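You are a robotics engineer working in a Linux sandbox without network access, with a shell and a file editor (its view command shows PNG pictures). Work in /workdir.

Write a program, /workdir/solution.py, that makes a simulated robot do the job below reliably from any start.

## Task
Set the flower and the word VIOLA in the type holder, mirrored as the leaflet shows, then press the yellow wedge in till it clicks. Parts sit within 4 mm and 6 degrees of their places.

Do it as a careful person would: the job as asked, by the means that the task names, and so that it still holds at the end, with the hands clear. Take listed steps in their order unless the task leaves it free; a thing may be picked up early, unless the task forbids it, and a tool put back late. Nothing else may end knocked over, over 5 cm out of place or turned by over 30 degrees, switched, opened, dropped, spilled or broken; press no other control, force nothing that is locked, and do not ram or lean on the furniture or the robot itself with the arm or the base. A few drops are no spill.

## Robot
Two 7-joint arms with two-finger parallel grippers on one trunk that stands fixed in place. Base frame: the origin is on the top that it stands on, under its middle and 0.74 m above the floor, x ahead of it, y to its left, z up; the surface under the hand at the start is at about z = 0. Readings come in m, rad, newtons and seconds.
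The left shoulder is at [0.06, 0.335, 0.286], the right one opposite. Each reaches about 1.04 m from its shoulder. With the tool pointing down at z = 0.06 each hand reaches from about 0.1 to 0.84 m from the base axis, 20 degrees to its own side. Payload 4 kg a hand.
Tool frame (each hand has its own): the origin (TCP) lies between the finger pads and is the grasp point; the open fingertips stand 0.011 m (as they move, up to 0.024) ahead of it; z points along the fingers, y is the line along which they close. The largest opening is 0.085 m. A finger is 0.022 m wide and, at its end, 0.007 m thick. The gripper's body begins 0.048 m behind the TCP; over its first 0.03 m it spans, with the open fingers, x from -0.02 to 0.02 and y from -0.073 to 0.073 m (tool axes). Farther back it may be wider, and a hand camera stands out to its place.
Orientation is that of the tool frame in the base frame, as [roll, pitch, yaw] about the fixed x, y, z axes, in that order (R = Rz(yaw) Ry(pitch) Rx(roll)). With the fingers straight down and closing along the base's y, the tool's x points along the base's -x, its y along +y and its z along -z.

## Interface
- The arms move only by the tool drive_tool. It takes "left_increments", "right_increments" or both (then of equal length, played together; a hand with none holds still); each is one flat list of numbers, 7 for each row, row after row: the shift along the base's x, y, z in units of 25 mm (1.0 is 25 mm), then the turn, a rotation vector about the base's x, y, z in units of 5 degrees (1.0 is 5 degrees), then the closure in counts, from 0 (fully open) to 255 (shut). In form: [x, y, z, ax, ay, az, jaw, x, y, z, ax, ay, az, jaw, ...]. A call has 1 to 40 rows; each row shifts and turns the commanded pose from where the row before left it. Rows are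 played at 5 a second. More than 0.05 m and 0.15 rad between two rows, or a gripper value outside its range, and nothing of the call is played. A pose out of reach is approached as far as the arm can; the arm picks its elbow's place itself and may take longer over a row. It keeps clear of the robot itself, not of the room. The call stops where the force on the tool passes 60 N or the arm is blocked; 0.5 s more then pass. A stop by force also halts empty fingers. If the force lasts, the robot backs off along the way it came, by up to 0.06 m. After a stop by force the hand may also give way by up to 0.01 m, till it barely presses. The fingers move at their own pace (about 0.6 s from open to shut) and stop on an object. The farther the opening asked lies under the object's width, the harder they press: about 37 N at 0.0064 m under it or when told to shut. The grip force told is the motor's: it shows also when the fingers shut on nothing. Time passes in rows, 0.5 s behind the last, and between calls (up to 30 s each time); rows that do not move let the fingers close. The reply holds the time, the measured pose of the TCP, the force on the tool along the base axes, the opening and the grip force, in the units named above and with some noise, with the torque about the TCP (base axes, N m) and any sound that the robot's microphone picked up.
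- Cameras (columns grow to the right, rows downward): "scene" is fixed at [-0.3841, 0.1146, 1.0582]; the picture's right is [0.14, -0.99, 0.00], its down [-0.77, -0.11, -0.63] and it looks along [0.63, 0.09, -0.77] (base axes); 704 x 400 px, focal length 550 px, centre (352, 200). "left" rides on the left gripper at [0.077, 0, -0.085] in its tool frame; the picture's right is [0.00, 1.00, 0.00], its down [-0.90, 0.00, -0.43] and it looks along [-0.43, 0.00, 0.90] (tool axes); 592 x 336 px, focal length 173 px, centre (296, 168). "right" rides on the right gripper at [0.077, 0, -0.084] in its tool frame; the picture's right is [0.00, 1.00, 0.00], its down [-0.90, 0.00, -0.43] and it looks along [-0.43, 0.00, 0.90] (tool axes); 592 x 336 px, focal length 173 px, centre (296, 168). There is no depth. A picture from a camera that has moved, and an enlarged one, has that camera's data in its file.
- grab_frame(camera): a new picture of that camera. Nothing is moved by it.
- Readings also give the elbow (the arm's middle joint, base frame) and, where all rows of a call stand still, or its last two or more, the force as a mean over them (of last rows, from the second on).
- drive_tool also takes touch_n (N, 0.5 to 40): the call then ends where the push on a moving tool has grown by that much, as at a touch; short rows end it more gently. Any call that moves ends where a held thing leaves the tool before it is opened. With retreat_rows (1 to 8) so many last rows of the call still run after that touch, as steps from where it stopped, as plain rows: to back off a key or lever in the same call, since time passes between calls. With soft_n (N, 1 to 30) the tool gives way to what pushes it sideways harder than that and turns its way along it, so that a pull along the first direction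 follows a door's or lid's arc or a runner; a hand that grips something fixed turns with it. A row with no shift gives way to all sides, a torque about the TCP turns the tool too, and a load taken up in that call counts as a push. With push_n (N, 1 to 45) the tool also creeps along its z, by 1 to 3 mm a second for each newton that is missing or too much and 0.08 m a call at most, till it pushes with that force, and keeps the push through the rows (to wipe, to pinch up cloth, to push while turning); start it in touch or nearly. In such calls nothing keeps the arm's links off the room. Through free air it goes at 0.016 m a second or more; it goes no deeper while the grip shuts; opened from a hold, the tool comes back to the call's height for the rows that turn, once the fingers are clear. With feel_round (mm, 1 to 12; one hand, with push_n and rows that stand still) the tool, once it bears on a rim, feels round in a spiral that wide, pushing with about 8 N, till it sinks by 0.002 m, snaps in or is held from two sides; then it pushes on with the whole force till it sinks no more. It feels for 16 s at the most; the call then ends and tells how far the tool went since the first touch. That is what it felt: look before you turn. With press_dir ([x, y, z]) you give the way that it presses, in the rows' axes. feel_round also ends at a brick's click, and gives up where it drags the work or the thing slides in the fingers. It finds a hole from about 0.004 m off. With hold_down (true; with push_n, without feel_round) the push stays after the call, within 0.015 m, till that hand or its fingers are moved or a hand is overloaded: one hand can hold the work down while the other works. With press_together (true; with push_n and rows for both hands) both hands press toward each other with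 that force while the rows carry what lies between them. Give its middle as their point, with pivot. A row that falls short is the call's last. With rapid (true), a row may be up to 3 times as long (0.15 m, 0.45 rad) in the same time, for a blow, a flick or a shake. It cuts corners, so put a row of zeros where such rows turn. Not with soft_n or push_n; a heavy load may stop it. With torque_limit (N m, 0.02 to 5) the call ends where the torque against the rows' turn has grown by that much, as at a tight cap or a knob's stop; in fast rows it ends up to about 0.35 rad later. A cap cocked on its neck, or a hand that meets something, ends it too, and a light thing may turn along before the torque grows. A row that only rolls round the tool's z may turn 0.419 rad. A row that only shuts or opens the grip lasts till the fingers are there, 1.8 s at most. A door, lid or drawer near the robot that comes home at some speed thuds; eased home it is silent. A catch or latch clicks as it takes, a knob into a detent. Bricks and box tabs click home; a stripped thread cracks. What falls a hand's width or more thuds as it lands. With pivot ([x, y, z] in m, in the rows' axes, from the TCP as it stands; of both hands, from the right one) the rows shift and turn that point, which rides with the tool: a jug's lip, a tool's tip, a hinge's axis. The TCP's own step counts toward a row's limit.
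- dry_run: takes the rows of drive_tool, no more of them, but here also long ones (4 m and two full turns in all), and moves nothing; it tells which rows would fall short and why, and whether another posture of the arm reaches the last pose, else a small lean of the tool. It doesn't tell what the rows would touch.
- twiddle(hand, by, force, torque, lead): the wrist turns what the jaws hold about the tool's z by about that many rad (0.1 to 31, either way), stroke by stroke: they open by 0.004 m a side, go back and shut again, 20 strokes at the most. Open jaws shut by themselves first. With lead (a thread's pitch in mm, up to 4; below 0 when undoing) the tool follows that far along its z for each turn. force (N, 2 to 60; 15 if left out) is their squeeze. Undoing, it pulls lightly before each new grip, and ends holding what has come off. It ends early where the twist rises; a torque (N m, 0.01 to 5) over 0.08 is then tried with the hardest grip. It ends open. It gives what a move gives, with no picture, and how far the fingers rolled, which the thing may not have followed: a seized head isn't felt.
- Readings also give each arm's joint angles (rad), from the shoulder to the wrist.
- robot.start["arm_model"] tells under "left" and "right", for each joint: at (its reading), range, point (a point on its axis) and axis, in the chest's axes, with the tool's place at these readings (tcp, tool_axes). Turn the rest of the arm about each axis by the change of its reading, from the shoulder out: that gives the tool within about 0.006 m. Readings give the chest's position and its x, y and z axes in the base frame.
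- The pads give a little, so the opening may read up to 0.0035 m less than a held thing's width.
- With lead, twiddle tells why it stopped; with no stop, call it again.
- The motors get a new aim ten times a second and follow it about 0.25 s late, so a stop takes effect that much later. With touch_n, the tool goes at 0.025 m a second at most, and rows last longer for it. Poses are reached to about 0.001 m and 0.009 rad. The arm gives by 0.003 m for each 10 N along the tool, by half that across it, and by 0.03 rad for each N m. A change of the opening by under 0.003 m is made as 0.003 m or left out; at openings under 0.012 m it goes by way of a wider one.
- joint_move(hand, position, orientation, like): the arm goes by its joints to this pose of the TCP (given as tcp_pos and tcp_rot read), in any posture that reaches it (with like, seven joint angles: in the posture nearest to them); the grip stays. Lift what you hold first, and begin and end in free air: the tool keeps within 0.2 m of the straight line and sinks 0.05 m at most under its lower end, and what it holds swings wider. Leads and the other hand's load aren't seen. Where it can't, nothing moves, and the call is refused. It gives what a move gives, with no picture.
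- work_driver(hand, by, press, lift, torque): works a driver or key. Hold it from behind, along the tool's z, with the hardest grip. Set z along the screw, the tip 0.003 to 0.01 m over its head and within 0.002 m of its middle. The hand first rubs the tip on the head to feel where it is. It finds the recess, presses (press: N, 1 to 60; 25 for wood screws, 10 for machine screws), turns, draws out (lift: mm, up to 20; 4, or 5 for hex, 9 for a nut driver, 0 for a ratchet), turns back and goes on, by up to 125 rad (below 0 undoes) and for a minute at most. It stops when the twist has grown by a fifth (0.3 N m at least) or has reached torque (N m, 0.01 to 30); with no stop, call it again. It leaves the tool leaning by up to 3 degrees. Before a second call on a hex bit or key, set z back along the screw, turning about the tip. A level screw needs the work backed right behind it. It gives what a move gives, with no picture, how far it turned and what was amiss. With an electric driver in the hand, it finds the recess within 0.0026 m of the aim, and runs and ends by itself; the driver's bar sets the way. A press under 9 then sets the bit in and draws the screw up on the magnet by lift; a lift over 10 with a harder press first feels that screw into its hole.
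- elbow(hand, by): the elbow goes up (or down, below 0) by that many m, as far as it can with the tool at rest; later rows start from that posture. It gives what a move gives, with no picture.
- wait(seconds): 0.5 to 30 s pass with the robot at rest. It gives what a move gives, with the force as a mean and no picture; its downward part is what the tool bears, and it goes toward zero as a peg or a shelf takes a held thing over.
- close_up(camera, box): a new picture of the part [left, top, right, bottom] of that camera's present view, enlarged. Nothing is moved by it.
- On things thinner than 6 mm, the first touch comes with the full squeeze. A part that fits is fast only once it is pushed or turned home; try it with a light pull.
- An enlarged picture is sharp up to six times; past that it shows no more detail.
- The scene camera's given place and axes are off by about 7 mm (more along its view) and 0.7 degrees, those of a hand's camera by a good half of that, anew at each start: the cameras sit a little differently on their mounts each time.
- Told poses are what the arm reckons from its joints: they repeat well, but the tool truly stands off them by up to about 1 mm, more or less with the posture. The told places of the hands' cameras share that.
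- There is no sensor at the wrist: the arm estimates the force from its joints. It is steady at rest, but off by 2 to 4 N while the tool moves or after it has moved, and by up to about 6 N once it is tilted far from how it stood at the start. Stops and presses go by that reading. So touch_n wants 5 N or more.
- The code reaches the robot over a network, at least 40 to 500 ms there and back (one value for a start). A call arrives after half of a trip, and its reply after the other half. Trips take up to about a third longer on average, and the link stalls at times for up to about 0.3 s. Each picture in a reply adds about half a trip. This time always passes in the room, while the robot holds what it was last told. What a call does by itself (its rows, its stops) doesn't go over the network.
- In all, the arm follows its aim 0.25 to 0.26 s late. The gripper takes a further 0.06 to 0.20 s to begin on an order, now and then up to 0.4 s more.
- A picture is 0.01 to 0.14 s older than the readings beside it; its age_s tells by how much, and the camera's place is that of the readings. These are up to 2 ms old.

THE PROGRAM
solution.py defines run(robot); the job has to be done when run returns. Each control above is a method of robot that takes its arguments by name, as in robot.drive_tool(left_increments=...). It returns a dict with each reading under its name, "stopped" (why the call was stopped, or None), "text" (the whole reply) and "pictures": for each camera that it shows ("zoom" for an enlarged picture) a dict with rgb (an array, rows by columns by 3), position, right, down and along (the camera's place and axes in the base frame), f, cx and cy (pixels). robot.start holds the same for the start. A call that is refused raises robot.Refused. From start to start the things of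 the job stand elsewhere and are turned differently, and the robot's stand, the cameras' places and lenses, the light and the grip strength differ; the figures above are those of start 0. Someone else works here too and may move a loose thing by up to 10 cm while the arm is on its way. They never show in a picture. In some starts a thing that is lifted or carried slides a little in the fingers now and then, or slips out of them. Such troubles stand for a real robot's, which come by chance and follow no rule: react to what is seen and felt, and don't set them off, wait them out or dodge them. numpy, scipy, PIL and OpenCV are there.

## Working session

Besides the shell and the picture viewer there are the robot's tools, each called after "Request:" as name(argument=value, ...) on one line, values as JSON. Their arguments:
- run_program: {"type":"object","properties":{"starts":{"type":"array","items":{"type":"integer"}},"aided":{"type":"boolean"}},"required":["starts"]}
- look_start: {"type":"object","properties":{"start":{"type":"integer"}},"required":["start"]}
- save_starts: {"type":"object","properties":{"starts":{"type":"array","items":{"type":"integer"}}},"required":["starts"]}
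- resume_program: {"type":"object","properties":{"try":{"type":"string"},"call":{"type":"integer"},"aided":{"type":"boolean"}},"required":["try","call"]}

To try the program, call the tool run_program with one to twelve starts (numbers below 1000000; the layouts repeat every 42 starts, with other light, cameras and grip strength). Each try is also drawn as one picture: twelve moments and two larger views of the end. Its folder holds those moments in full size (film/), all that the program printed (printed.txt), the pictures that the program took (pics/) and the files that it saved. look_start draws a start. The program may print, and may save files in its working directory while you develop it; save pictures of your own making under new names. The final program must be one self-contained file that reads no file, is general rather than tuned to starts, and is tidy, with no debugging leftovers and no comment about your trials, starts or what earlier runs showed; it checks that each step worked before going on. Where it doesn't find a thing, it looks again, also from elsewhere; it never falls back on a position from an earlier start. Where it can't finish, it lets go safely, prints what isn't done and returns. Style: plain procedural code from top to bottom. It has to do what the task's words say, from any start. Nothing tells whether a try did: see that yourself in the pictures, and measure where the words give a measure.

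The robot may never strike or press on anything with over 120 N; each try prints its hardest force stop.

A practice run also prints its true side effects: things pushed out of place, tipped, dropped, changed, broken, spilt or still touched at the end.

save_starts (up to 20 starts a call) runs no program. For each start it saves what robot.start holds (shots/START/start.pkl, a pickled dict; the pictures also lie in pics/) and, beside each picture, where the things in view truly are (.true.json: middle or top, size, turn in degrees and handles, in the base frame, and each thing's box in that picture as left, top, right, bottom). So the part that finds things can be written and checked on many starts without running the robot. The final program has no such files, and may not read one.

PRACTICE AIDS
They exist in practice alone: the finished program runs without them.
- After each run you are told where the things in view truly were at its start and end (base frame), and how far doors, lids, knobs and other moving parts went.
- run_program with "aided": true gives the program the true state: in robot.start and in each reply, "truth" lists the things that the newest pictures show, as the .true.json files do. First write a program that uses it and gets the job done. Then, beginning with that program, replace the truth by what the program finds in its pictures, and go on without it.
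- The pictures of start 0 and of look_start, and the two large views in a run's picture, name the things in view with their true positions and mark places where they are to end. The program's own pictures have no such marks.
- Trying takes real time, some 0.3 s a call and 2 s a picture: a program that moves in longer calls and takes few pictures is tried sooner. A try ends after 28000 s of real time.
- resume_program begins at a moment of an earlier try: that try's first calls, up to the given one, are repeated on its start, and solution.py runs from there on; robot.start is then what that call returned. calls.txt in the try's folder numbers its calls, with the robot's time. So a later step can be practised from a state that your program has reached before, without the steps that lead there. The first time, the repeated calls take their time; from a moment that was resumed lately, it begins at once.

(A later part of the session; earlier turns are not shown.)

```bash
cd /workdir && sed -n 330,720p solution.py
```

```text
def set_jaws(hand, gap):
    closure = round(255 * (1 - gap / OPEN))
    if closure != JOB.closure[hand]:
        JOB.closure[hand] = closure
        note_move(hand, JOB.robot.drive_tool(**{hand + '_increments': [0, 0, 0, 0, 0, 0, closure]}), JOB.aims[hand])


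def follow(hand, way):
    """Take the arm through some postures, in hops short enough to stay on the checked way."""
    for via in way:
        start = joints_of(hand)
        hops = int(np.abs((via - start) * [1, 1, 1, 1, 1, 1, 0.6]).max()) + 1
        for joints in np.linspace(start, via, hops + 1)[1:]:
            pose = link_frames(hand, joints)[0, 7]
            reply = JOB.robot.joint_move(hand=hand, position=pose[:3, 3].tolist(), like=joints.tolist(),
                                         orientation=Rotation.from_matrix(pose[:3, :3]).as_euler('xyz').tolist())
            if note_move(hand, reply, pose) > 0.01 or reply['stopped']:
                return False
    return True


def travel(hand, goal):
    """Take the arm to a goal posture, by another way if one is refused; tells whether it got there."""
    if np.abs(joints_of(hand) - goal).max() < 0.03:
        return True
    for way in filter(None, (route(hand, goal, attempt) for attempt in range(6))):
        try:
            return follow(hand, way)
        except JOB.robot.Refused:
            continue
    return False


def rise(hand, height):
    """Lift the tool straight up until it is at least so high."""
    now = JOB.aims[hand]
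    if now[2, 3] < height - 2 * MM:
        drive(hand, shifted(now, (height - now[2, 3]) * UP))


def above(pose):
    """Where the tool waits over a pose: straight above it, unless that is too near to the mast."""
    outward = pose[:3, 3] * [1, 1, 0]
    return shifted(pose, HOVER * UP + outward * max(0.125 / np.linalg.norm(outward) - 1, 0))


def retreat(hand, low):
    rise(hand, low[2, 3] + PLUNGE)
    drive(hand, above(low))


def park(hand):
    rise(hand, 0.1)
    return travel(hand, PARK)


# ---------------------------------------------------------------- the cameras

def look(hand, box=None):
    """A picture of a hand's camera, whole or enlarged, with the poses of the camera and of the tool."""
    if box is None:
        picture = JOB.robot.grab_frame(camera=hand)['pictures'][hand]
    else:
        picture = JOB.robot.close_up(camera=hand, box=[round(float(edge)) for edge in box])['pictures']['zoom']
    axes = np.column_stack([picture['right'], picture['down'], picture['along']])
    tool = pose_of(Rotation.from_matrix(axes @ MOUNT[:3, :3].T).as_matrix(), JOB.reading[hand + '_tcp_pos'])
    return SimpleNamespace(hand=hand, rgb=picture['rgb'], tool=tool, pose=tool @ JOB.mounts[hand], f=picture['f'],
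                           centre=np.array([picture['cx'], picture['cy']]))


def look_at(hand, point, width):
    """A picture enlarged so that it spans about this width at the point."""
    lens = JOB.robot.start['pictures'][hand]
    size = np.array(lens['rgb'].shape[1::-1])
    seen = apply(np.linalg.inv(tool_pose(hand) @ JOB.mounts[hand]), point)[0]
    half = size / 2 * np.clip(lens['f'] * width * np.linalg.norm(seen) / seen[2] ** 2 / size[0], 1 / 6, 1)
    middle = np.clip([lens['cx'], lens['cy']] + lens['f'] * seen[:2] / seen[2], half, size - half)
    return look(hand, [*(middle - half), *(middle + half)])


def project(view, points):
    seen = (points - view.pose[:3, 3]) @ view.pose[:3, :3]
    return view.centre + view.f * seen[..., :2] / np.maximum(seen[..., 2:], 1e-3)


def on_plane(view, pixel, point, normal=UP):
    """Where the ray through a pixel meets the plane through a point."""
    eye, ray = view.pose[:3, 3], view.pose[:3, :3] @ np.append(pixel - view.centre, view.f)
    return eye + ray * ((point - eye) @ normal) / (ray @ normal)


def pixel_size(view, point):
    return (point - view.pose[:3, 3]) @ view.pose[:3, 2] / view.f


def sample(image, pixels):
    """The image's values at these pixels, and 0 outside it."""
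    values = [ndimage.map_coordinates(layer, [pixels[..., 1] - 0.5, pixels[..., 0] - 0.5], order=1)
              for layer in np.atleast_3d(np.float32(image)).transpose(2, 0, 1)]
    return np.stack(values, -1) if image.ndim == 3 else values[0]


def pieces(start, end, count):
    """An edge cut into short pieces, without its very ends."""
    points = start + np.subtract(end, start) * np.linspace(0.14, 0.86, count + 1)[:, None]
    return np.stack([points[:-1], points[1:]], 1)


def normals_of(ends):
    along = ends[..., 1, :] - ends[..., 0, :]
    return along[..., ::-1] * [-1, 1] / (np.linalg.norm(along, axis=-1, keepdims=True) + 1e-9)


def best_on_edges(view, edges, poses, blur, handicaps=0):
    """Of many poses, the one that lays the edges best on the picture's."""
    image = cv2.GaussianBlur(np.sqrt(np.float32(view.rgb)), (0, 0), blur)
    ends = project(view, apply(poses, edges.reshape(-1, 3))).reshape(len(poses), -1, 2, 2)
    middles, normals = ends.mean(2), normals_of(ends)
    slopes = sum(sample(cv2.Sobel(image, -1, 1 - i, i), middles) * normals[..., i, None] for i in (0, 1))
    return poses[(np.minimum(np.linalg.norm(slopes, axis=2) * blur / 5, 1).sum(1) - handicaps).argmax()]


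def find_edges(view, ends, reach):
    """For each piece of an edge, the strongest edge of the picture beside it, and how clear that is."""
    normals, across = normals_of(ends), np.arange(-reach - 2.5, reach + 2.6, 0.5)
    pixels = np.linspace(ends[:, 0], ends[:, 1], 12, axis=1)[:, :, None] + normals[:, None, None] * across[:, None]
    inside = ((pixels > 1) & (pixels < np.array(view.rgb.shape[1::-1]) - 1)).all((1, 2, 3))
    profile = sample(np.sqrt(np.float32(view.rgb)), pixels).mean(1)
    slope = np.linalg.norm(ndimage.gaussian_filter1d(profile, 2, axis=1, order=1), axis=2)
    peak = slope[:, 5:-5].argmax(1) + 5
    before, top, after = (slope[np.arange(len(ends)), peak + i] for i in (-1, 0, 1))
    clear = inside & (top >= before) & (top >= after) & (top > 0.04)
    offset = across[peak] + np.where(clear, 0.25 * (before - after) / (before - 2 * top + after - 1e-9), 0)
    return ends.mean(1) + normals * offset[:, None], normals, clear * np.minimum(top / 0.2, 1), inside


def fit_edges(view, edges, pose, spread, reach):
    """Move a pose, within its spread (shift and turn, own axes), till the edges lie on the picture's.

    The edges are sought up to reach (pixels) away. Also tells what share of those in view were found.
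    """
    offset, middles, spread = np.zeros(6), edges.mean(1), np.maximum(spread, 1e-6)
    for reach in np.geomspace(max(reach, 2), 2, 5):
        found, normals, clear, inside = find_edges(view, project(view, apply(pose @ twist(offset), edges)), reach)
        for _ in range(3):
            trials = pose @ np.array([twist(offset + change) for change in 1e-5 * np.eye(7, 6, -1)])
            misses = ((project(view, apply(trials, middles)) - found) * normals).sum(2)
            miss, slopes = misses[0], (misses[1:] - misses[0]) / 1e-5
            weights = 4 * clear / (1 + (miss / (0.3 * reach)) ** 2)
            offset -= np.linalg.solve(slopes * weights @ slopes.T + np.diag(spread ** -2),
                                      slopes @ (weights * miss) + offset / spread ** 2)
    return pose @ twist(offset), ((clear > 0) & (np.abs(miss) < 1.2)).sum() / max(inside.sum(), 1)


def pad_edges():
    """The edges of the open finger pads and of the palm, in the tool frame."""
    edges = [((11, 44.6, -25.4), (11, 44.6, 9.1), 5), ((11, 49.85, -25.4), (11, 49.85, 9.1), 5),
             ((11, 44.6, -25.4), (11, 49.85, -25.4), 1), ((11, 44.6, 9.06), (11, 49.85, 9.06), 1),
             ((-9.95, 42.6, -25.4), (-9.95, 42.6, 7), 5), ((-8, 42.6, 11.17), (8, 42.6, 11.17), 2),
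             ((9.21, 9, -47.21), (9.21, 14.5, -47.21), 2)]
    one_side = np.concatenate([pieces(*edge) for edge in edges]) * MM
    return np.concatenate([one_side, one_side * [1, -1, 1]])


def calibrate(hand):
    """Find how a camera truly sits on its mount, from where it sees the open fingers."""
    view = look(hand, (160, 182, 432, 336))
    edges, steps = apply(np.linalg.inv(MOUNT), pad_edges()), np.arange(-12, 12.1, 0.8) * MM
    rough = best_on_edges(view, edges, view.pose @ pose_of(position=grid(steps, steps, steps).reshape(-1, 3)), 2)
    pose, share = fit_edges(view, edges, rough, np.array([4, 4, 4, 7, 7, 7]) * MM, 5)
    if share > 0.7:
        JOB.mounts[hand] = MOUNT @ between(pose, view.pose)
    return share > 0.7


# ---------------------------------------------------------------- colours and the room

def chroma(view):
    """For each pixel, the logarithms of red over green and of green over blue."""
    logs = np.log(cv2.GaussianBlur(np.float32(view.rgb), (0, 0), 0.7) + 6)
    return logs[..., :2] - logs[..., 1:]


def learn_tint(view):
    """Take the table's colour in this camera from the stretch in front of the robot."""
    spots = grid(np.linspace(0.15, 0.4, 30), np.linspace(-0.25, 0.25, 50), [0])
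    JOB.tints[view.hand] = np.median(sample(chroma(view), project(view, spots)).reshape(-1, 2), 0)


def materials(view):
    """For each pixel, what it shows, going by its colour beside the table's."""
    if not hasattr(view, 'materials'):
        red, yellow = (chroma(view) - JOB.tints[view.hand]).transpose(2, 0, 1)
        warm = (red + yellow > 0.5) & (view.rgb.max(2) > 20)
        view.materials = np.select([warm & (red - yellow > 0.7), warm & (yellow > 0.56), warm, np.hypot(red, yellow) < 0.16],
                                   [RED, YELLOW, WOOD, TABLE], OTHER)
    return view.materials


def disc(radius):
    return cv2.getStructuringElement(cv2.MORPH_ELLIPSE, (2 * radius + 1, 2 * radius + 1))


def bare_table(view):
    """The wide stretches of table in a picture."""
    table = cv2.morphologyEx(np.uint8((materials(view) == TABLE) & (view.rgb[..., 1] > 30)), cv2.MORPH_OPEN, disc(2))
    _, labels, stats, _ = cv2.connectedComponentsWithStats(table)
    return table * (stats[labels, cv2.CC_STAT_AREA] > 5000)


def map_room(views):
    """Map how far each spot is from the table's edges, the walls, tall things and things of any kind.

    The table's edge nearest to the robot is open; the others count as walls. Wide patches where no
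    view shows the table count as tall things.
    """
    cells = grid(*(CORNER[i] + (np.arange(CELLS[i]) + 0.5) * CELL for i in (0, 1)), [0])[:, :, 0]
    bare = np.any([sample(bare_table(view), project(view, cells)) > 0.5 for view in views], 0)
    corners = cv2.boxPoints(cv2.minAreaRect(np.float32(cells[bare][:, :2])))
    normals = normals_of(np.stack([corners, np.roll(corners, -1, 0)], 1))
    normals *= np.sign(((corners.mean(0) - corners) * normals).sum(1))[:, None]
    inside = ((cells[:, :, None, :2] - corners) * normals).sum(3)
    front = on_map(inside, np.zeros(3)).argmin()
    JOB.back, JOB.to_edge, JOB.to_wall = np.append(normals[front], 0), inside.min(2), np.delete(inside, front, 2).min(2)
    feet = [solid(pose_of(position=arm.points[0] * [1, 1, 0]), (0, 0, 0), 0.12) for arm in JOB.arms.values()]
    hidden = np.uint8(~bare & (JOB.to_edge > 0) & (gaps_to(feet + [solid(pose_of(), (0, 0, 0), 0.12)], cells) > 0))
    tall = hidden & cv2.dilate(cv2.erode(hidden, disc(5)), disc(8))
    JOB.to_tall = ndimage.distance_transform_edt(tall == 0) * CELL
    JOB.to_thing = ndimage.distance_transform_edt(bare) * CELL


# ---------------------------------------------------------------- recognising the parts

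@lru_cache(maxsize=None)
def model_of(name):
    """A part's corners, faces and edges, and the outlines of its raised face."""
    x, y, z = HALF[name]
    rings = [(5 * MM, 12.4 * MM, -z), (x, y, -8 * MM), (x, y, z)] if name == 'wedge' else [(x, y, -z), (x, y, z)]
    rings = np.array(rings)[:, None] * [(1, 1, 1), (-1, 1, 1), (-1, -1, 1), (1, -1, 1)]
    rings -= BEVEL * np.sign(rings)
    corners = rings.reshape(-1, 3)
    ends = [(ring[i - 1], ring[i]) for ring in rings for i in range(4)] + list(zip(corners, corners[4:]))
    face = np.zeros((300, 300), np.uint8)
    for stroke in FACES[name]:
        cv2.polylines(face, [np.int32(np.array(stroke) * 10 + 150)], False, 1, round(STROKE / MM * 10))
    outlines = [(cv2.approxPolyDP(outline, 2, True)[:, 0] - 150) * 0.1 * MM
                for outline in cv2.findContours(face, cv2.RETR_LIST, cv2.CHAIN_APPROX_NONE)[0]]
    relief = [[np.column_stack([outline, np.full(len(outline), z + height)]) for outline in outlines]
              for height in (RELIEF / 3, RELIEF)]
    strokes = (np.argwhere(cv2.erode(face, disc(10)))[:, ::-1] - 150) * 0.1 * MM
    strokes = np.column_stack([strokes, np.full(len(strokes), z + RELIEF)])[::len(strokes) // 8 + 1]
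    return SimpleNamespace(corners=corners, faces=ConvexHull(corners).equations, relief=relief, strokes=strokes,
                           points=np.vstack([corners, *relief[1]]),
                           edges=np.concatenate([pieces(a, b, int(np.linalg.norm(b - a) / (7 * MM)) + 1) for a, b in ends]))


def height_of(name, rotation):
    """How far a part's middle lies above its lowest point."""
    return -(model_of(name).points @ rotation[2]).min()


def turns_needed(pose):
    """How many quarter turns a part is from standing upright."""
    return round(1 - pose[2, 2])


def part_solid(name, pose):
    relief = 0 if name == 'wedge' else RELIEF / 2
    return solid(pose @ pose_of(position=relief * UP), HALF[name] + relief * UP)


def sketch(canvas, view, name, pose):
    """Draw the materials that a part would show; in the channel, the walls hide its foot."""
    def pixels(points):
        return np.int32((project(view, np.maximum(apply(pose, points), lowest)) - 0.5) * 16)

    in_channel = np.less(np.abs(between(JOB.holder, pose)[:2, 3]), (STOP, 5 * MM)).all()
    model, lowest = model_of(name), (-np.inf, -np.inf, RIM * in_channel)
    body = [([cv2.convexHull(pixels(model.corners))], YELLOW if name == 'wedge' else WOOD)]
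    relief = [([pixels(outline) for outline in layer], RED) for layer in model.relief if layer]
    face_in_view = between(pose, view.pose)[2, 3] > HALF[name][2]
    for outlines, material in body + relief if face_in_view else relief + body:
        cv2.fillPoly(canvas, outlines, material, shift=4)
    return canvas


def known_parts():
    """The parts whose places are known, loose or set."""
    return [*JOB.places.items(), *((name, JOB.holder @ slot_of(name)) for name in JOB.set)]


def sketch_known(canvas, view):
    """Draw the brass stop and the known parts, the nearest last."""
    brass = apply(JOB.holder, grid((STOP, 80 * MM), (-15 * MM, 15 * MM), (FLOOR, RIM)).reshape(-1, 3))
    cv2.fillPoly(canvas, [cv2.convexHull(np.int32(project(view, brass)))], YELLOW)
    for name, pose in sorted(known_parts(), key=lambda part: -apart(view.pose, part[1])[0]):
        if between(view.pose, pose)[2, 3] > 0.04:
            sketch(canvas, view, name, pose)
    return canvas


def matches(view, point, guesses, reach, grain):
    """Shift each guess (name, pose) across the line of sight till its colours suit the picture best.

    Gives (score, name, pose), the best first. What the known parts explain is no gain to a guess.
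    """
    eye, margin = view.pose[:3, 3], int(reach / grain)
    rotation = Rotation.align_vectors([point - eye], [view.pose[:3, 2]])[0].as_matrix() @ view.pose[:3, :3]
    size = 2 * (int(0.028 / grain) + margin)
    patch = SimpleNamespace(pose=pose_of(rotation, eye), f=np.linalg.norm(point - eye) / grain, centre=np.full(2, size / 2))
    steps = (np.arange(size) + 0.5 - size / 2) * grain
    pixels = project(view, point + grid(steps, steps)[..., ::-1] @ rotation[:, :2].T) - 0.5
    seen = ndimage.map_coordinates(materials(view), [pixels[..., 1], pixels[..., 0]], order=0, cval=OTHER)
    behind = sketch_known(np.zeros((size, size), np.uint8), patch)
    gains = np.float32(LIKENESS[1:, seen] - LIKENESS[behind, seen]).transpose(1, 2, 0) * grain ** 2
    found = []
    for name, pose in guesses:
        drawn = sketch(np.zeros_like(behind), patch, name, pose)[margin:size - margin, margin:size - margin]
        scores = cv2.matchTemplate(gains, np.eye(4, 3, -1, np.float32)[drawn], cv2.TM_CCORR)
        _, score, _, place = cv2.minMaxLoc(scores, disc(margin))
        found.append((score, name, shifted(pose, rotation[:, :2] @ (np.array(place) - margin) * grain)))
    return sorted(found, key=lambda match: -match[0])


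def agreement(view, name, pose):
    """The share of a part's body, and of its raised face, that shows the right colour; the lesser of the two."""
    drawn, seen = sketch(np.zeros(view.rgb.shape[:2], np.uint8), view, name, pose), materials(view)
    sliver = (0.15 if turns_needed(pose) else 0.05) * np.count_nonzero(drawn)
    return min((np.mean(seen[drawn == material] == material) for material in WARM if (drawn == material).sum() > sliver), default=0)


def in_sight(view, points, solids):
    """Which of the points are hidden neither by the solids nor by the known parts or the fingers."""
    pad = gap_of(view.hand) / 2 / MM
    gripper = [((0, pad + 8, 4), (11, 7, 19)), ((0, pad + 24, -40), (20, 22, 25)), ((0, 30, -90), (20, 30, 43))]
    solids = solids + [solid(pose, HALF[name] - BEVEL) for name, pose in known_parts()] + [
        solid(view.tool @ pose_of(position=np.multiply(middle, (1, side, 1)) * MM), np.multiply(half, MM))
        for (middle, half), side in product(gripper, (-1, 1))]
    rays = view.pose[:3, 3] - points
    rays /= np.linalg.norm(rays, axis=1, keepdims=True)
    return gaps_to(solids, points[:, None] + rays[:, None] * np.arange(1, 110, 2)[:, None] * MM).min(1) > 0


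def visible_edges(view, name, pose):
    """Those of a part's edges that the camera can see."""
    model = model_of(name)
    middles = model.edges.mean(1)
    nudged = middles + 1e-3 * (between(pose, view.pose)[:3, 3] - middles)
    outside = (nudged @ model.faces[:, :3].T + model.faces[:, 3]).max(1) > 0.01 * MM
    return model.edges[outside & in_sight(view, apply(pose, middles), holder_solids())]


def fit_part(view, name, pose, spread):
    """Lay a part's edges on the picture's."""
    edges = visible_edges(view, name, pose)
    if len(edges) < 4:
        return pose, 0
    return fit_edges(view, edges, pose, spread, 1.5 * MM / pixel_size(view, pose[:3, 3]))


def favour(name, pose):
    """A fallen part can look alike in different ways of lying, so the way in which it was last seen gets a bonus."""
    if name in JOB.earlier and turns_needed(pose) and np.less(apart(pose, JOB.earlier[name]), (12 * MM, 15 * DEG)).all():
        return (110 * (name != 'wedge') + 30 * JOB.surprises) * MM ** 2
    return 0


def recognise(view, point, kinds):
    """Which of the kinds (name, resting turn) lies on the table near the point, and how: (score, name, pose)."""
    def resting(name, rotation, through):
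        return pose_of(rotation, on_plane(view, project(view, through), height_of(name, rotation) * UP))

    guesses = [(name, resting(name, rotation, point)) for name, rest in kinds
               for rotation in about(2, np.arange(0, 360, 10) * DEG) @ rest]
    best = []
    for _, name, pose in sorted(matches(view, point, guesses, 12 * MM, 0.7 * MM), key=lambda match: -match[0] - favour(*match[1:])):
        if len(best) < 5 and all(name != old or apart(pose, where)[1] > 25 * DEG for old, where in best):
            best.append((name, resting(name, pose[:3, :3], pose[:3, 3])))
    fitted = []
    for name, pose in best:
        upward = np.abs(pose[2, :3])
        pose, share = fit_part(view, name, pose, np.r_[3 * MM * (1 - upward), 0.1 * upward])
        score = matches(view, best[0][1][:3, 3], [(name, pose)], 1 * MM, 0.25 * MM)[0][0]
        fitted.append((score + 200 * MM ** 2 * share + favour(name, pose), name, pose))
    return max(fitted, key=lambda fit: fit[0])


# ---------------------------------------------------------------- finding the holder
```

```bash
cd /workdir && sed -n 720,1085p solution.py
```

```text
def holder_solids(margin=0.0):
    """The holder's plate and its four walls."""
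    boxes = [((0, 0, 7.5), (99, 35, 7.5)), ((0, 19.5, 21), (79, 4, 5.5)), ((0, -19.5, 21), (79, 4, 5.5)),
             ((73.5, 0, 21), (5.5, 15, 5.5)), ((-73.5, 0, 21), (5.5, 15, 5.5))]
    return [] if JOB.holder is None else [
        solid(JOB.holder @ pose_of(position=np.array(middle) * MM), np.array(half) * MM, margin) for middle, half in boxes]


def holder_edges():
    """The edges of the holder's walls, brass stop and plate: along it (x from, x to, y, z) and across it (x, y, z)."""
    along = [(-100, 100, 23.6, 26.7), (-100, 100, 25, 16), (-85, 85, 15.7, 27), (-85, 85, 14.3, 16), (68, 79.3, 14.6, 27),
             (-125, 125, 35.3, 15.8), (-125, 125, 35.5, 1.9)]
    across = [(68.3, 17, 27), (79.1, 17, 27), (-68.8, 17, 27), (-79.7, 26, 27), (99.1, 42, 15.8), (-99.1, 42, 15.8)]
    return np.concatenate([pieces((start, side * y, z), (end, side * y, z), int((end - start) / 12) + 1)
                           for start, end, y, z in along for side in (-1, 1)]
                          + [pieces((x, -y, z), (x, y, z), 6) for x, y, z in across]) * MM


def mark_scores(view, poses):
    """For each pose of the holder, how many spots show their due colour, less how many do not.

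    The spots lie on the brass stop, on and beside the white dot and on the letters already set.
    """
    seen, light = materials(view), view.rgb.min(2)
    brass, covered = np.isin(seen, WARM) | (view.rgb[..., 0] > 220), np.zeros(seen.shape, np.uint8)
    if JOB.held:
        covered = cv2.dilate(sketch(covered, view, JOB.held.name, view.tool @ JOB.held.pose), disc(3))
    marks = [(grid((70, 77), (-12, 0, 12), [RIM / MM]) * MM, np.where(brass, 0 if JOB.set else 1, -1)),
             (grid((87, 91), (-2, 2), [17]) * MM, np.where(light > 1.5 * np.median(light), 1, -1)),
             (grid((90, 93), (-10, 10), [17]) * MM, np.where(brass, -1, 0))]
    marks += [(apply(slot_of(name), model_of(name).strokes), np.where(seen == RED, 1, -1)) for name in JOB.set if FACES[name]]
    scores = np.zeros(len(poses))
    for points, gains in marks:
        points = points.reshape(-1, 3)
        points = points[in_sight(view, apply(JOB.holder, points) + 0.5 * MM * UP, holder_solids())]
        scores += sample(gains * (covered == 0), project(view, apply(poses, points))).sum(1)
    return scores


def fit_holder(view, shift, turns, least):
    """Lay the holder on a picture, up to this shift and by one of these turns from where it was; tells whether it fits.

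    The marks give the rough place and have to reach the least score; the edges give the exact place.
    The faint ends alone do not tell the place along the channel, so that is kept when no mark is in view.
    """
    start, steps = JOB.holder, np.arange(-shift, shift + 0.1 * MM, 1 * MM)
    offsets = pose_of(about(2, turns)[:, None], grid(steps, steps, [0]).reshape(-1, 3)).reshape(-1, 4, 4)
    scores = mark_scores(view, start @ offsets)
    marked = scores.max() > 2.5
    likely = offsets[scores > scores.max() - 3 if marked else np.abs(offsets[:, 0, 3]) < 0.1 * MM]
    JOB.holder = start @ likely[len(likely) // 2]
    in_hand = [part_solid(JOB.held.name, view.tool @ JOB.held.pose)] if JOB.held else []
    edges, size = holder_edges(), pixel_size(view, start[:3, 3])
    edges = edges[in_sight(view, apply(JOB.holder, edges.mean(1)) + 0.5 * MM * UP, holder_solids() + in_hand)]
    ends = np.array([(-STOP, 0, 0), (STOP, 0, 0)])
    handicaps = np.linalg.norm(apply(likely, ends) - ends, axis=2).sum(1) / (2 * MM)
    rough = best_on_edges(view, edges, start @ likely, max(0.8 * MM / size, 1), handicaps)
    pose, share = fit_edges(view, edges, rough, np.array([2 * marked, 2, 0, 0, 0, 20]) * MM, 1.5 * MM / size)
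    fits = share > 0.35 and scores.max() >= least
    JOB.holder = pose if fits else start
    return fits


def refit_holder(view):
    return fit_holder(view, 10 * MM, np.arange(-2, 3) * DEG, -4)


def find_holder(view):
    """Seek the holder in a wide picture as a dark bar on the table, then measure it in an enlarged one."""
    step = 5 * MM
    spots = grid(np.arange(-0.1, 0.8, step), np.arange(-0.8, 0.8, step), [FLOOR])[:, :, 0]
    pixels = project(view, spots)
    on_table = sample(materials(view) == TABLE, pixels) * (on_map(JOB.to_tall, spots) > 0)
    light = np.log(sample(view.rgb[..., 1], pixels) + 6)
    around = cv2.GaussianBlur(light * on_table, (0, 0), 10) / (cv2.GaussianBlur(on_table, (0, 0), 10) + 1e-3)
    dark = np.float32(np.clip(around - light, -0.4, 0.4) * on_table)
    offsets, yaws = grid(*[np.arange(-24, 25) * step] * 2, [0])[:, :, 0], np.arange(0, 180, 4) * DEG
    scores = np.array([cv2.filter2D(dark, -1, np.float32((np.abs(offsets @ about(2, yaw)) < (0.1, 0.036, 1)).all(2)))
                       for yaw in yaws])
    which, row, column = np.unravel_index(scores.argmax(), scores.shape)
    before, JOB.holder = JOB.holder, pose_of(about(2, yaws[which]), spots[row, column] * [1, 1, 0])
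    close = look_at(view.hand, JOB.holder[:3, 3], 0.42)
    turns = np.arange(-8, 9, 2) * DEG
    if fit_holder(close, 28 * MM, np.r_[turns, turns + np.pi], 2.5) and fit_holder(close, 2 * MM, turns / 8, 2.5):
        return True
    JOB.holder = before
    return False


# ---------------------------------------------------------------- finding the parts

def resting_turns():
    """The ways to lie on the table: upright, on each of the four sides, upside down."""
    return [np.eye(3), about(1, -90 * DEG), about(0, 90 * DEG), about(0, np.pi), about(1, 90 * DEG), about(0, -90 * DEG)]


def resting_point(view, pixel):
    """Where the middle of a part seen at this pixel lies: on the table, in the channel, on its rim or on the line."""
    points = np.array([on_plane(view, pixel, height * MM * UP) for height in (13, 29, 40, 55)])
    below = holder_solids() + [part_solid(name, JOB.holder @ slot_of(name)) for name in JOB.set]
    return points[np.append(gaps_to(below, points[:3]) > 4 * MM, True).argmax()]


def on_holder(point):
    return point[2] > 20 * MM


def strangers(view):
    """Where a picture shows wood or yellow that no known part accounts for: (point, whether yellow)."""
    size, seen = view.pose[2, 3] / view.f, materials(view)
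    known = cv2.dilate(sketch_known(np.zeros(seen.shape, np.uint8), view), disc(int(4 * MM / size) + 1))
    rest = cv2.morphologyEx(np.uint8(np.isin(seen, WARM) & (known == 0)), cv2.MORPH_OPEN, disc(int(3 * MM / size)))
    _, labels, stats, middles = cv2.connectedComponentsWithStats(rest)
    beside_table = labels[cv2.dilate(bare_table(view), disc(int(5 * MM / size) + 3)) > 0]
    found = []
    for label in 1 + np.argsort(-stats[1:, cv2.CC_STAT_AREA]):
        blob = labels == label
        depth = cv2.distanceTransform(np.uint8(blob), cv2.DIST_L2, 3)
        core = np.argwhere(depth >= 0.7 * depth.max())[:, ::-1]
        pixel = core[np.linalg.norm(core - middles[label], axis=1).argmin()] + 0.5
        point = resting_point(view, pixel)
        slant = view.f / np.linalg.norm([*(pixel - view.centre), view.f])
        area = blob.sum() * pixel_size(view, point) ** 2 * slant / MM ** 2
        border = -0.01 if np.isin(seen[blob], (RED, YELLOW)).mean() > 0.1 else 0.02
        in_room = pixel_size(view, point) > 0 and on_map(JOB.to_edge, point) > border and on_map(JOB.to_tall, point) > 0
        thick = depth.max() * pixel_size(view, point) > 4 * MM
        if 120 < area < 5000 and in_room and (thick if on_holder(point) else label in beside_table):
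            found.append((point, np.mean(seen[blob] == YELLOW) > 0.4))
    return found


def identify(view, point, yellow):
    """Note which part lies at a point of a close picture, if any does.

    Only a block that has gone missing can lie on its side or face, so that is tried last and for those
    alone. What lies on the holder may be askew in any way; it is taken for the part that is to be set next.
    """
    blocks, turns = [name for name in WIDTHS if name not in JOB.set], resting_turns()
    if on_holder(point):
        name = LINE[len(JOB.set)]
        if yellow == (name == 'wedge'):
            JOB.places.setdefault(name, pose_of(JOB.holder[:3, :3], point))
        return
    upright = [(name, turns[0]) for name in blocks]
    fallen = [(name, turn) for name in blocks if name in LINE and name not in JOB.places for turn in turns[1:]]
    fits, share = [], 0
    for kinds in [[('wedge', turn) for turn in turns[:4]]] if yellow else [upright, fallen]:
        if kinds and share < 0.72:
            fits.append(recognise(view, point, kinds))
            _, name, pose = max(fits, key=lambda fit: fit[0])
            share = agreement(view, name, pose)
    apart_from_others = gaps_to(obstacles(name), pose[None, :3, 3]) > 1 * MM
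    near_enough = apart(JOB.holder, pose)[0] < apart(JOB.holder, JOB.places.get(name, pose))[0] + 0.15
    if share > (0.7 if yellow or turns_needed(pose) else 0.55) and apart_from_others and near_enough:
        JOB.places[name] = pose


def identify_round(view, middle, radius):
    """Note all unknown parts that a close picture shows round a point."""
    tried = []
    for _ in range(8):
        fresh = [(point, yellow) for point, yellow in strangers(view) if np.linalg.norm(point - middle) < radius
                 and all(np.linalg.norm(point - old) > 8 * MM for old in tried)]
        if not fresh:
            return
        tried.append(fresh[0][0])
        identify(view, *fresh[0])


def scan(view, wanted=lambda point: True):
    """Look closely at each thing in a wide picture that is not yet accounted for."""
    for point, _ in strangers(view):
        if wanted(point) and apart(JOB.holder, pose_of(position=point))[0] < 0.7:
            identify_round(look_at(view.hand, point, 0.14), point, 0.04)


def lookouts():
    """Take the hands to one lookout after the other, and give a wide picture from each."""
    for posture, hand in product(LOOKOUTS, HANDS):
        if park(other_hand(hand)) and travel(hand, posture):
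            yield look(hand)


def survey():
    """Calibrate the cameras, map the room, and find the holder and the parts."""
    for hand in HANDS:
        rise(hand, 0.36)
    views = []
    for hand in HANDS + HANDS:
        park(hand)
    for hand in HANDS:
        calibrated = calibrate(hand)
        views.append(look(hand))
        if not travel(hand, LOOKOUTS[0]) or not (calibrated or calibrate(hand)):
            raise Trouble(f'the {hand} camera cannot be calibrated')
        views.append(look(hand))
        learn_tint(views[-1])
    map_room(views)
    views = views[1::2]
    if not any(find_holder(view) for view in views) and not any(find_holder(view) for view in lookouts()):
        raise Trouble('the type holder is not to be seen')
    for view in views:
        if apart(view.tool, tool_pose(view.hand))[0] < 0.01:
            scan(view, lambda point: view.hand == 'right' or point[1] > 0)


def search(name, hand):
    """Find a part whose place is not known: from where the hand is, then from the lookouts."""
    if name not in JOB.places and hand:
        scan(look(hand))
    views = lookouts()
    while name not in JOB.places:
        view = next(views, None)
        if view is None:
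            raise Trouble(f'the {name} is not to be seen')
        find_holder(view)
        scan(view)


# ---------------------------------------------------------------- planning a move

def slot_of(name):
    """Where a part is to end, in the holder's frame; the wedge goes into the middle of what is left."""
    face = STOP - sum(2 * HALF[other][0] for other in LINE[:LINE.index(name)])
    return pose_of(position=((face - STOP) / 2 if name == 'wedge' else face - HALF[name][0], 0, FLOOR + HALF[name][2]))


def twins(name, pose):
    """The poses that look the same as this one; of a fallen block the face is not to be relied on."""
    return [pose, pose @ pose_of(about(2, np.pi))] if name in REVERSIBLE or turns_needed(pose) else [pose]


@lru_cache(maxsize=None)
def grips_of(name):
    """The ways to hold a part, each with the tool's pose in the part's frame.

    The pads stay clear of any face that the part may rest on. In a grip that is to set the part,
    they also stay above the holder's walls and off the neighbour.
    """
    half, grips = HALF[name], []
    for across, angle, flip in product((1, 0, 2), np.arange(0, 360, 10) * DEG, (0, np.pi)):
        rotation = [about(2, 90 * DEG), np.eye(3), about(0, 90 * DEG)][across] @ about(1, angle) @ about(2, flip)
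        relief = RELIEF if across == 2 and FACES[name] else 0
        tip, (sin, _, cos) = 6 * MM * rotation[:, 2] + relief / 2 * UP, rotation[:, 2] * [1, 1, -1]
        for down in np.vstack([np.eye(3), -np.eye(3)]):
            if down @ rotation[:, 2] > np.cos(51 * DEG):
                tip -= down * max(tip @ down + PAD * abs(down @ rotation[:, 0]) + 2 * MM - abs(down @ half), 0)
        sets = across == 1 and cos > np.cos(31 * DEG)
        if sets:
            overhang = PAD * cos + 11.5 * MM * max(-sin, 0) / cos + (3 * MM if name == 'wedge' else 1 * MM)
            tip = np.array([0 if name == LINE[0] else min(half[0] - overhang, 0), 0, 12.5 * MM + PAD * abs(sin) - half[2]])
        pose = pose_of(rotation, tip - TIP * rotation[:, 2])
        pad = apply(pose, grid(np.arange(-10.5, 11), [0], np.arange(-10, 23)).reshape(-1, 3) * MM)
        area = (np.abs(pad) < half).all(1).sum()
        if area > 35:
            grips.append(SimpleNamespace(pose=pose, width=2 * half[across] + relief, sets=sets, blind=False,
                                         cost=max(130 - area, 0) / 80))
    return grips


def suits(grip, pose):
    """Whether a grip comes from above, with level jaws and the camera clear of the table, when the part lies so."""
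    camera_side, sideways, upward = pose[2, :3] @ grip.pose[:3, :3]
    return abs(sideways) < 0.1 and -upward > np.cos((53 if camera_side > 0 else 43) * DEG)


def obstacles(name):
    return [part_solid(*part) for part in known_parts() if part[0] != name] + holder_solids(-1.5 * MM)


def finger_room(name, tool, grip):
    """How near the gripper comes to other things on its way straight down to a pose, and as it shuts in a blind grip."""
    balls = np.vstack([tool_balls(gap) for gap in [grip.width + PLAY] + [30 * MM, 10 * MM] * grip.blind])
    centres = apply(tool, balls[:, :3]) + np.arange(0, 0.04, 0.006)[:, None, None] * UP
    return (gaps_to(obstacles(name), centres) - balls[:, 3]).min()


def stance(hand, name, pose, grip):
    """The postures, with their costs, from which a hand can come straight down on a part; or None."""
    low, gap = pose @ grip.pose, grip.width + PLAY
    if any(hand == who and np.less(apart(low, where), (0.012, 5 * DEG)).all() for who, where in JOB.barred):
        return None
    room = finger_room(name, low, grip)
    high = postures(hand, above(low)) if room > 1.5 * MM else []
    if len(high) == 0:
        return None
    halfway = settle(hand, high, shifted(low, PLUNGE * UP))[0]
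    down, there = settle(hand, halfway, low)
    way = np.vstack([high, halfway, down])
    slack = joint_room(hand, way).reshape(3, -1).min(0)
    free = clearance(hand, way, gap, -1, JOB.parked[other_hand(hand)]).reshape(3, len(high), -1).min((0, 2))
    good = there & (slack > 0.06) & (free > 0) & (np.abs(down - high).max(1) < 0.6)
    lean = np.arccos(np.clip(-low[2, 2], -1, 1)) * (1.5 if low[2, 0] < 0 else 1)
    shoulder, elbow = link_frames(hand, down)[:, (1, 3), 2, 3].T
    costs = (4 * np.maximum(0.3 - slack, 0) + 30 * np.maximum(0.03 - free, 0) - 2 * (elbow - shoulder - 0.42)
             + lean + grip.cost + 150 * max(6 * MM - room, 0) * (not (grip.sets and pose[2, 3] > 0.025)))
    return SimpleNamespace(hand=hand, grip=grip, pose=pose, joints=high[good], costs=costs[good]) if good.any() else None


def link(pick, drop):
    """The cheapest move made of a stance to take a part and one to put it down."""
    costs = ((pick.costs + 0.1 * np.abs(pick.joints - joints_of(pick.hand)).sum(1))[:, None] + drop.costs
             + 0.15 * np.abs(pick.joints[:, None] - drop.joints).sum(2))
    i, j = np.unravel_index(costs.argmin(), costs.shape)
    return SimpleNamespace(hand=pick.hand, grip=pick.grip, start=pick.pose, goal=drop.pose, first=pick.joints[i],
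                           second=drop.joints[j], cost=costs[i, j], sets=False)


def picks(name, pose, wanted):
    """The stances for taking a part, with the hands and grips that are wanted."""
    for hand, grip, twin in product(HANDS, grips_of(name), twins(name, pose)):
        if (grip.sets or twin is pose) and suits(grip, twin) and wanted(hand, grip):
            yield from filter(None, [stance(hand, name, twin, grip)])


def righter_rests(grip, pose):
    return [turn for turn in resting_turns() if turns_needed(turn) < turns_needed(pose) and suits(grip, turn)]


def free_spots(name, near):
    """Spots of bare table with room all round, the handiest first."""
    spots = grid(np.arange(0.2, 0.61, 0.05), np.arange(-0.5, 0.51, 0.05), [0]).reshape(-1, 3)
    room = np.min([gaps_to(obstacles(name), spots), on_map(JOB.to_thing, spots) + 0.03,
                   on_map(JOB.to_tall, spots) - 0.05, on_map(JOB.to_edge, spots) - 0.02], 0)
    detour = np.linalg.norm(spots - near, axis=1) + np.linalg.norm(spots - JOB.holder[:3, 3], axis=1)
    costs = detour + 2 * np.abs(spots[:, 0] - 0.38) + 40 * np.maximum(0.07 - room, 0)
    return spots[room > 0.05][np.argsort(costs[room > 0.05])]


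def drops(name, pick, rests, spot):
    """The moves that take a part to a spot of the table, resting in one of the given ways."""
    for rest, yaw in product(rests, np.arange(0, 360, 30) * DEG):
        pose = pose_of(about(2, yaw) @ rest, spot + height_of(name, rest) * UP)
        drop = stance(pick.hand, name, pose, pick.grip)
        if drop:
            yield link(pick, drop)


def plan(name):
    """The next move of a part: to its slot if that can be done, else to a spot from where it can go on; or None."""
    def useful(pose):
        if turns_needed(pose):
            return picks(name, pose, lambda hand, grip: righter_rests(grip, pose))
        return picks(name, pose, lambda hand, grip: seats.get((hand, id(grip))))

    start, slot = JOB.places[name], JOB.holder @ slot_of(name)
    seats = {(hand, id(grip)): stance(hand, name, slot, grip) for hand in HANDS for grip in grips_of(name) if grip.sets}
    if not any(seats.values()):
        return None
    ways = list(useful(start))
    if ways and not turns_needed(start):
        move = min((link(pick, seats[pick.hand, id(pick.grip)]) for pick in ways), key=lambda move: move.cost)
        move.sets = True
        return move
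    for ways in (ways, picks(name, start, lambda hand, grip: True)):
        ways, options = sorted(ways, key=lambda pick: pick.costs.min())[:6], []
        for spot in free_spots(name, start[:3, 3])[:50:2]:
            moves = [move for pick in ways for move in drops(name, pick, righter_rests(pick.grip, start) or [
                turn for turn in resting_turns() if turn[2] @ pick.pose[2, :3] > 0.9], spot)]
            for move in sorted(moves, key=lambda move: move.cost)[:12]:
                options += [(move.cost + pick.costs.min() + (0 if turns_needed(move.goal) else seats[pick.hand, id(pick.grip)].costs.min()), move)
                            for pick in useful(move.goal)]
            if len({id(move) for _, move in options}) > 12:
                break
        if options:
```

```bash
cd /workdir && sed -n 1085,1413p solution.py
```

```text
        if options:
            return min(options, key=lambda option: option[0])[1]
    return None


def blind_grips(name, pose):
    """Wide grips for a part whose turn is not known, each as deep and as central as the things round it allow.

    The jaws rather shut across the channel; after each miss, the other direction is preferred.
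    """
    shifts = sorted(product(range(-12, 13, 3), [0], (-10, -5, -1, 2)), key=lambda shift: abs(shift[0]) + shift[2])
    for quarter, tilt, width in product(range(4), np.arange(-30, 31, 15) * DEG, (45, 36, 28)):
        for shift in shifts:
            tip = pose_of(about(2, quarter * 90 * DEG)) @ pose_of(about(1, np.pi + tilt), np.multiply(shift, MM))
            grip = SimpleNamespace(pose=tip @ pose_of(position=-TIP * UP), width=width * MM, sets=False, blind=True,
                                   cost=(abs(shift[0]) + shift[2] - width) / 8 + 5 * ((quarter + JOB.misses) % 2))
            if finger_room(name, pose @ grip.pose, grip) > 1.5 * MM:
                yield grip
                break


def plan_rescue(name):
    """A move that only picks up a part which lies askew; or None."""
    pose = pose_of(JOB.holder[:3, :3], JOB.places[name][:3, 3])
    ways = filter(None, (stance(hand, name, pose, grip) for grip in blind_grips(name, pose) for hand in HANDS))
    return min((link(pick, pick) for pick in ways), key=lambda move: move.cost, default=None)


# ---------------------------------------------------------------- handling the parts

def holding():
    """Whether the part is still between the fingers."""
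    if JOB.held is None:
        return False
    gap, grip = gap_of(JOB.held.hand), JOB.held.grip
    return (6 * MM if grip.blind else grip.width - 5 * MM) < gap < grip.width + 5 * MM


def approach(hand, posture, low):
    """Take a hand to its posture over a pose; where it cannot get there and down, that pose is barred to it."""
    if park(other_hand(hand)) and travel(hand, posture) and in_reach(hand, low):
        return True
    if JOB.held is None or holding():
        JOB.barred.append((hand, low))
    return False


def look_again(hand, name):
    """Measure a part and its neighbours anew from close by; tells whether the part is still there."""
    JOB.earlier = {name: JOB.places.pop(name)}
    middle = JOB.earlier[name][:3, 3]
    near = {other: JOB.places.pop(other) for other, pose in list(JOB.places.items()) if np.linalg.norm(pose[:3, 3] - middle) < 0.065}
    view = look_at(hand, middle, 0.17)
    if on_holder(middle):
        refit_holder(view)
    identify_round(view, middle, 0.07)
    JOB.places = {**near, **JOB.places}
    return name in JOB.places


def grip_pose(name, move):
    """Where the tool is to take a part, going by the last look; None if the part lies otherwise than was thought."""
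    pose = min(twins(name, JOB.places[name]), key=lambda twin: apart(twin, move.start)[1])
    distance, angle = apart(pose, move.start)
    as_thought = distance < 5 * MM if move.grip.blind else distance < 12 * MM and angle < 10 * DEG
    low = (move.start if move.grip.blind else pose) @ move.grip.pose
    return low if as_thought and finger_room(name, low, move.grip) > 1 * MM else None


def take(name, move):
    """Pick a part up as planned; tells whether that was done. A grip that misses or keeps being put off is barred."""
    hand, gap, planned = move.hand, move.grip.width + PLAY, move.start @ move.grip.pose
    set_jaws(hand, gap)
    if not approach(hand, move.first, planned):
        return False
    low = grip_pose(name, move) if look_again(hand, name) else None
    JOB.surprises = JOB.surprises + 1 if low is None else 0
    if JOB.surprises > 3:
        JOB.barred.append((hand, planned))
    if low is None:
        return False
    drive(hand, shifted(low, PLUNGE * UP))
    if drive(hand, low, 5 * MM, touch_n=7) < 3 * MM:
        set_jaws(hand, 0)
        JOB.held = SimpleNamespace(hand=hand, name=name, grip=move.grip, pose=np.linalg.inv(move.grip.pose))
    JOB.misses = 0 if holding() else JOB.misses + 1
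    if holding():
        del JOB.places[name]
    else:
        JOB.barred.append((hand, low))
        JOB.held = None
        set_jaws(hand, gap)
    retreat(hand, low)
    return holding()


def measure_held():
    """See how the held part sits between the pads, since it may have slid or turned."""
    held = JOB.held
    taken = tool_pose(held.hand) @ np.linalg.inv(held.grip.pose)
    view = look_at(held.hand, taken[:3, 3], 0.085)
    aside, down, turn = grid(np.arange(-6, 6.1, 0.5) * MM, np.arange(-4, 14.1, 0.5) * MM, np.arange(-24, 25, 3) * DEG).reshape(-1, 3).T
    hinge = view.tool[:3, 1]
    trials = pose_of(Rotation.from_rotvec(np.outer(turn, hinge)).as_matrix() @ taken[:3, :3],
                     taken[:3, 3] + np.outer(aside, np.cross(hinge, UP)) - np.outer(down, UP))
    handicaps = np.abs(aside) / (1.2 * MM) + np.abs(down) / (3 * MM) + np.abs(turn) / (5 * DEG)
    best = best_on_edges(view, visible_edges(view, held.name, taken), trials, 0.4 * MM / pixel_size(view, taken[:3, 3]), handicaps)
    held.pose = between(view.tool, best)


def lower(goal):
    """Bring the held part straight down to a pose until it bears on something; tells how far above the pose it is."""
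    hand, low = JOB.held.hand, goal @ np.linalg.inv(JOB.held.pose)
    drive(hand, shifted(low, PLUNGE * UP))
    if holding():
        drive(hand, shifted(low, -9 * MM * UP), 3 * MM, touch_n=6)
    return tool_pose(hand)[2, 3] - low[2, 3]


def release():
    """Open the jaws a little and lift the hand clear."""
    hand = JOB.held.hand
    set_jaws(hand, JOB.held.grip.width + PLAY)
    JOB.held = None
    retreat(hand, JOB.aims[hand])


def set_down(move):
    """Put the held part on the table as planned; tells whether that was done."""
    name = JOB.held.name
    if not approach(move.hand, move.second, move.goal @ move.grip.pose) or not holding():
        return False
    if not move.grip.blind:
        measure_held()
    height = lower(move.goal)
    if holding() and height < 20 * MM:
        release()
        if not move.grip.blind:
            JOB.places[name] = move.goal
        return True
    if holding():
        JOB.barred.append((move.hand, move.goal @ move.grip.pose))
    retreat(move.hand, move.goal @ move.grip.pose)
    return False


def put_aside():
    """Put the held part on any free spot of the table."""
    hand, name, grip = JOB.held.hand, JOB.held.name, JOB.held.grip
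    here = SimpleNamespace(hand=hand, grip=grip, pose=None, joints=joints_of(hand)[None], costs=np.zeros(1))
    rests = sorted((turn for turn in resting_turns() if suits(grip, turn)), key=lambda turn: turn[2] @ grip.pose[:3, 2])[:1]
    for spot in free_spots(name, tool_pose(hand)[:3, 3]):
        move = min(drops(name, here, rests, spot), key=lambda move: move.cost, default=None)
        if not holding() or (move and set_down(move)):
            return


def check_holder(hand, point):
    """Measure the holder anew, from above a point of it; tells whether it is where it was."""
    return refit_holder(look_at(hand, point + 0.03 * tool_pose(hand)[:3, 0], 0.42))


def seat(move):
    """Lower the held part into the channel and slide it up to its neighbour; tells whether it was left there."""
    hand, name, slot = move.hand, JOB.held.name, slot_of(JOB.held.name)
    if not approach(hand, move.second, move.goal @ move.grip.pose):
        return False
    standoff = 0 if name == 'wedge' else STANDOFF
    for nudge in np.array([(0, 0, 0), (-1, 0, 0), (0, 1, 0), (0, -1, 0), (1, 0, 0)]) * 1.5 * MM:
        if not holding():
            return False
        measure_held()
        if not check_holder(hand, move.goal[:3, 3]):
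            JOB.doubt = True
            return False
        tips = apply(np.linalg.inv(JOB.held.pose), np.array([(-PAD, 0, TIP), (PAD, 0, TIP)]))
        if tips[:, 2].min() + HALF[name][2] < 8 * MM or (JOB.set and tips[:, 0].max() > HALF[name][0] + 3 * MM):
            return False
        JOB.clicked = False
        height = lower(JOB.holder @ shifted(slot, nudge - (standoff, 0, 0)))
        if holding() and height < (8 * MM if name == 'wedge' else 5.5 * MM):
            if name != 'wedge':
                drive(hand, shifted(tool_pose(hand), 0.7 * MM * UP))
                drive(hand, shifted(JOB.aims[hand], (standoff + 8 * MM) * JOB.holder[:3, 0]), 1 * MM, touch_n=6)
            release()
            return True
        retreat(hand, move.goal @ move.grip.pose)
    JOB.barred.append((hand, move.goal @ move.grip.pose))
    JOB.doubt = True
    return False


def offset_of(view, name, least):
    """How far a block is seen off its slot, along and across the channel.

    It is infinite if the block is turned round, or if less than the given share of it shows the right colour.
    """
    slot, line = JOB.holder @ slot_of(name), JOB.set
    guesses = [(name, slot @ pose_of(about(2, turn))) for turn in ([0] if name in REVERSIBLE else [0, np.pi])]
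    JOB.set = [other for other in line if other != name]
    pose = matches(view, slot[:3, 3], guesses, 6 * MM, 0.3 * MM)[0][2]
    JOB.set = line
    seen_top, due_top = (apply(either, HALF[name] * UP)[0] for either in (pose, slot))
    offset = (on_plane(view, project(view, seen_top), due_top) - due_top) @ slot[:3, :2]
    return offset if agreement(view, name, pose) > least and apart(slot, pose)[1] < 1 else np.full(2, np.inf)


def seen_set(view, name, least):
    """Whether a picture shows a part in its slot.

    The holder's place along the channel is first taken from the block before it, or from the first block itself.
    """
    along = offset_of(view, LINE[max(LINE.index(name) - 1, 0)], least)[0]
    if np.isfinite(along):
        JOB.holder = shifted(JOB.holder, along * JOB.holder[:3, 0])
    if name == 'wedge':
        top = apply(JOB.holder @ slot_of(name), grid((-5, 0, 5), (-11, 0, 11), [15]).reshape(-1, 3) * MM)
        return sample(materials(view) == YELLOW, project(view, top)).mean() > 0.85
    return np.abs(offset_of(view, name, least)).max() < 3.3 * MM


def inspect():
    """Look at the line from above; gives those of the parts set so far that are not seen in their slots."""
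    wrong = list(JOB.set)
    for view in lookouts():
        close = look_at(view.hand, JOB.holder[:3, 3], 0.3)
        if refit_holder(close):
            wrong = [name for name in wrong if not seen_set(close, name, 0.4)]
        if not wrong:
            break
    return wrong


def review():
    """After a mishap at the holder, find it anew and take back the last blocks that are no longer in place."""
    if not any(find_holder(view) for view in lookouts()):
        raise Trouble('the type holder is not to be seen')
    wrong = inspect()
    while JOB.set and JOB.set[-1] in wrong:
        JOB.set.pop()
    JOB.doubt = False


def next_move(name):
    """A planned move for a part that lies flat on the table, else a rescue; or None."""
    if on_holder(JOB.places[name][:3, 3]):
        return plan_rescue(name)
    return plan_rescue(name) or plan(name) if JOB.misses > 1 else plan(name) or plan_rescue(name)


def set_line():
    """Move part after part, each as often as needed, till all are seen in their slots; gives the hand used last."""
    hand, fresh_starts = None, 4
    for _ in range(90):
        if JOB.doubt:
            review()
        name = LINE[len(JOB.set)]
        search(name, hand)
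        move = next_move(name)
        if move is None:
            if not fresh_starts:
                raise Trouble(f'the {name} cannot be reached')
            hand, fresh_starts, JOB.barred = None, fresh_starts - 1, []
            del JOB.places[name]
            continue
        hand = move.hand
        if take(name, move):
            if move.grip.blind:
                JOB.doubt = True
            elif not move.sets:
                set_down(move)
            elif seat(move) and seen_set(look_at(hand, move.goal[:3, 3], 0.16), name, 0.65):
                JOB.set.append(name)
        if holding():
            put_aside()
        if holding():
            break
        if len(JOB.set) == len(LINE):
            return hand
        JOB.held = None
    raise Trouble(f'the {name} could not be set')


def press_wedge(hand):
    """Press on the wedge with the shut fingers, harder each time, till it clicks."""
    top = JOB.holder @ shifted(slot_of('wedge'), HALF['wedge'][2] * UP)
    for force in (20, 28, 36, 40):
        set_jaws(hand, 0)
        rotation = JOB.aims[hand][:3, :3]
        lowest = TIP * rotation[:, 2] - PAD * np.clip(10 * rotation[2, 0], -1, 1) * rotation[:, 0]
        touch = pose_of(rotation, top[:3, 3] - 1 * MM * top[:3, 0] - lowest)
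        drive(hand, shifted(touch, 0.01 * UP))
        drive(hand, shifted(touch, -0.025 * UP), 2 * MM, touch_n=force)
        rise(hand, touch[2, 3] + 0.02)
        if JOB.clicked:
            return
    raise Trouble('the wedge did not click')


def let_go():
    """Put down whatever is still held and take both hands away."""
    if holding():
        put_aside()
    if holding():
        hand = JOB.held.hand
        drive(hand, shifted(JOB.aims[hand], -JOB.aims[hand][2, 3] * UP), 5 * MM, touch_n=6)
        release()
    for hand in HANDS + HANDS:
        park(hand)
    for hand in HANDS:
        set_jaws(hand, OPEN)


def run(robot):
    start = robot.start
    vars(JOB).update(robot=robot, reading=start, closure=dict.fromkeys(HANDS, 0), mounts=dict.fromkeys(HANDS, MOUNT), tints={},
                     arms={hand: read_arm(start['arm_model'][hand], start['chest position']) for hand in HANDS},
                     to_wall=np.ones(CELLS), to_tall=-np.ones(CELLS), back=np.zeros(3), holder=None, doubt=False, places={}, earlier={}, set=[], barred=[],
                     misses=0, surprises=0, held=None, clicked=False)
    JOB.aims = {hand: tool_pose(hand) for hand in HANDS}
    JOB.parked = {hand: robot_solids(hand, PARK) for hand in HANDS}
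    try:
        survey()
        press_wedge(set_line())
        wrong = inspect()
        print('Not seen in place: ' + ', '.join(wrong) if wrong else 'The line is set and the wedge has clicked.')
    except Trouble as trouble:
        print(f'Not done, because {trouble}. Still to set: {", ".join(name for name in LINE if name not in JOB.set) or "nothing"}.')
    let_go()
```

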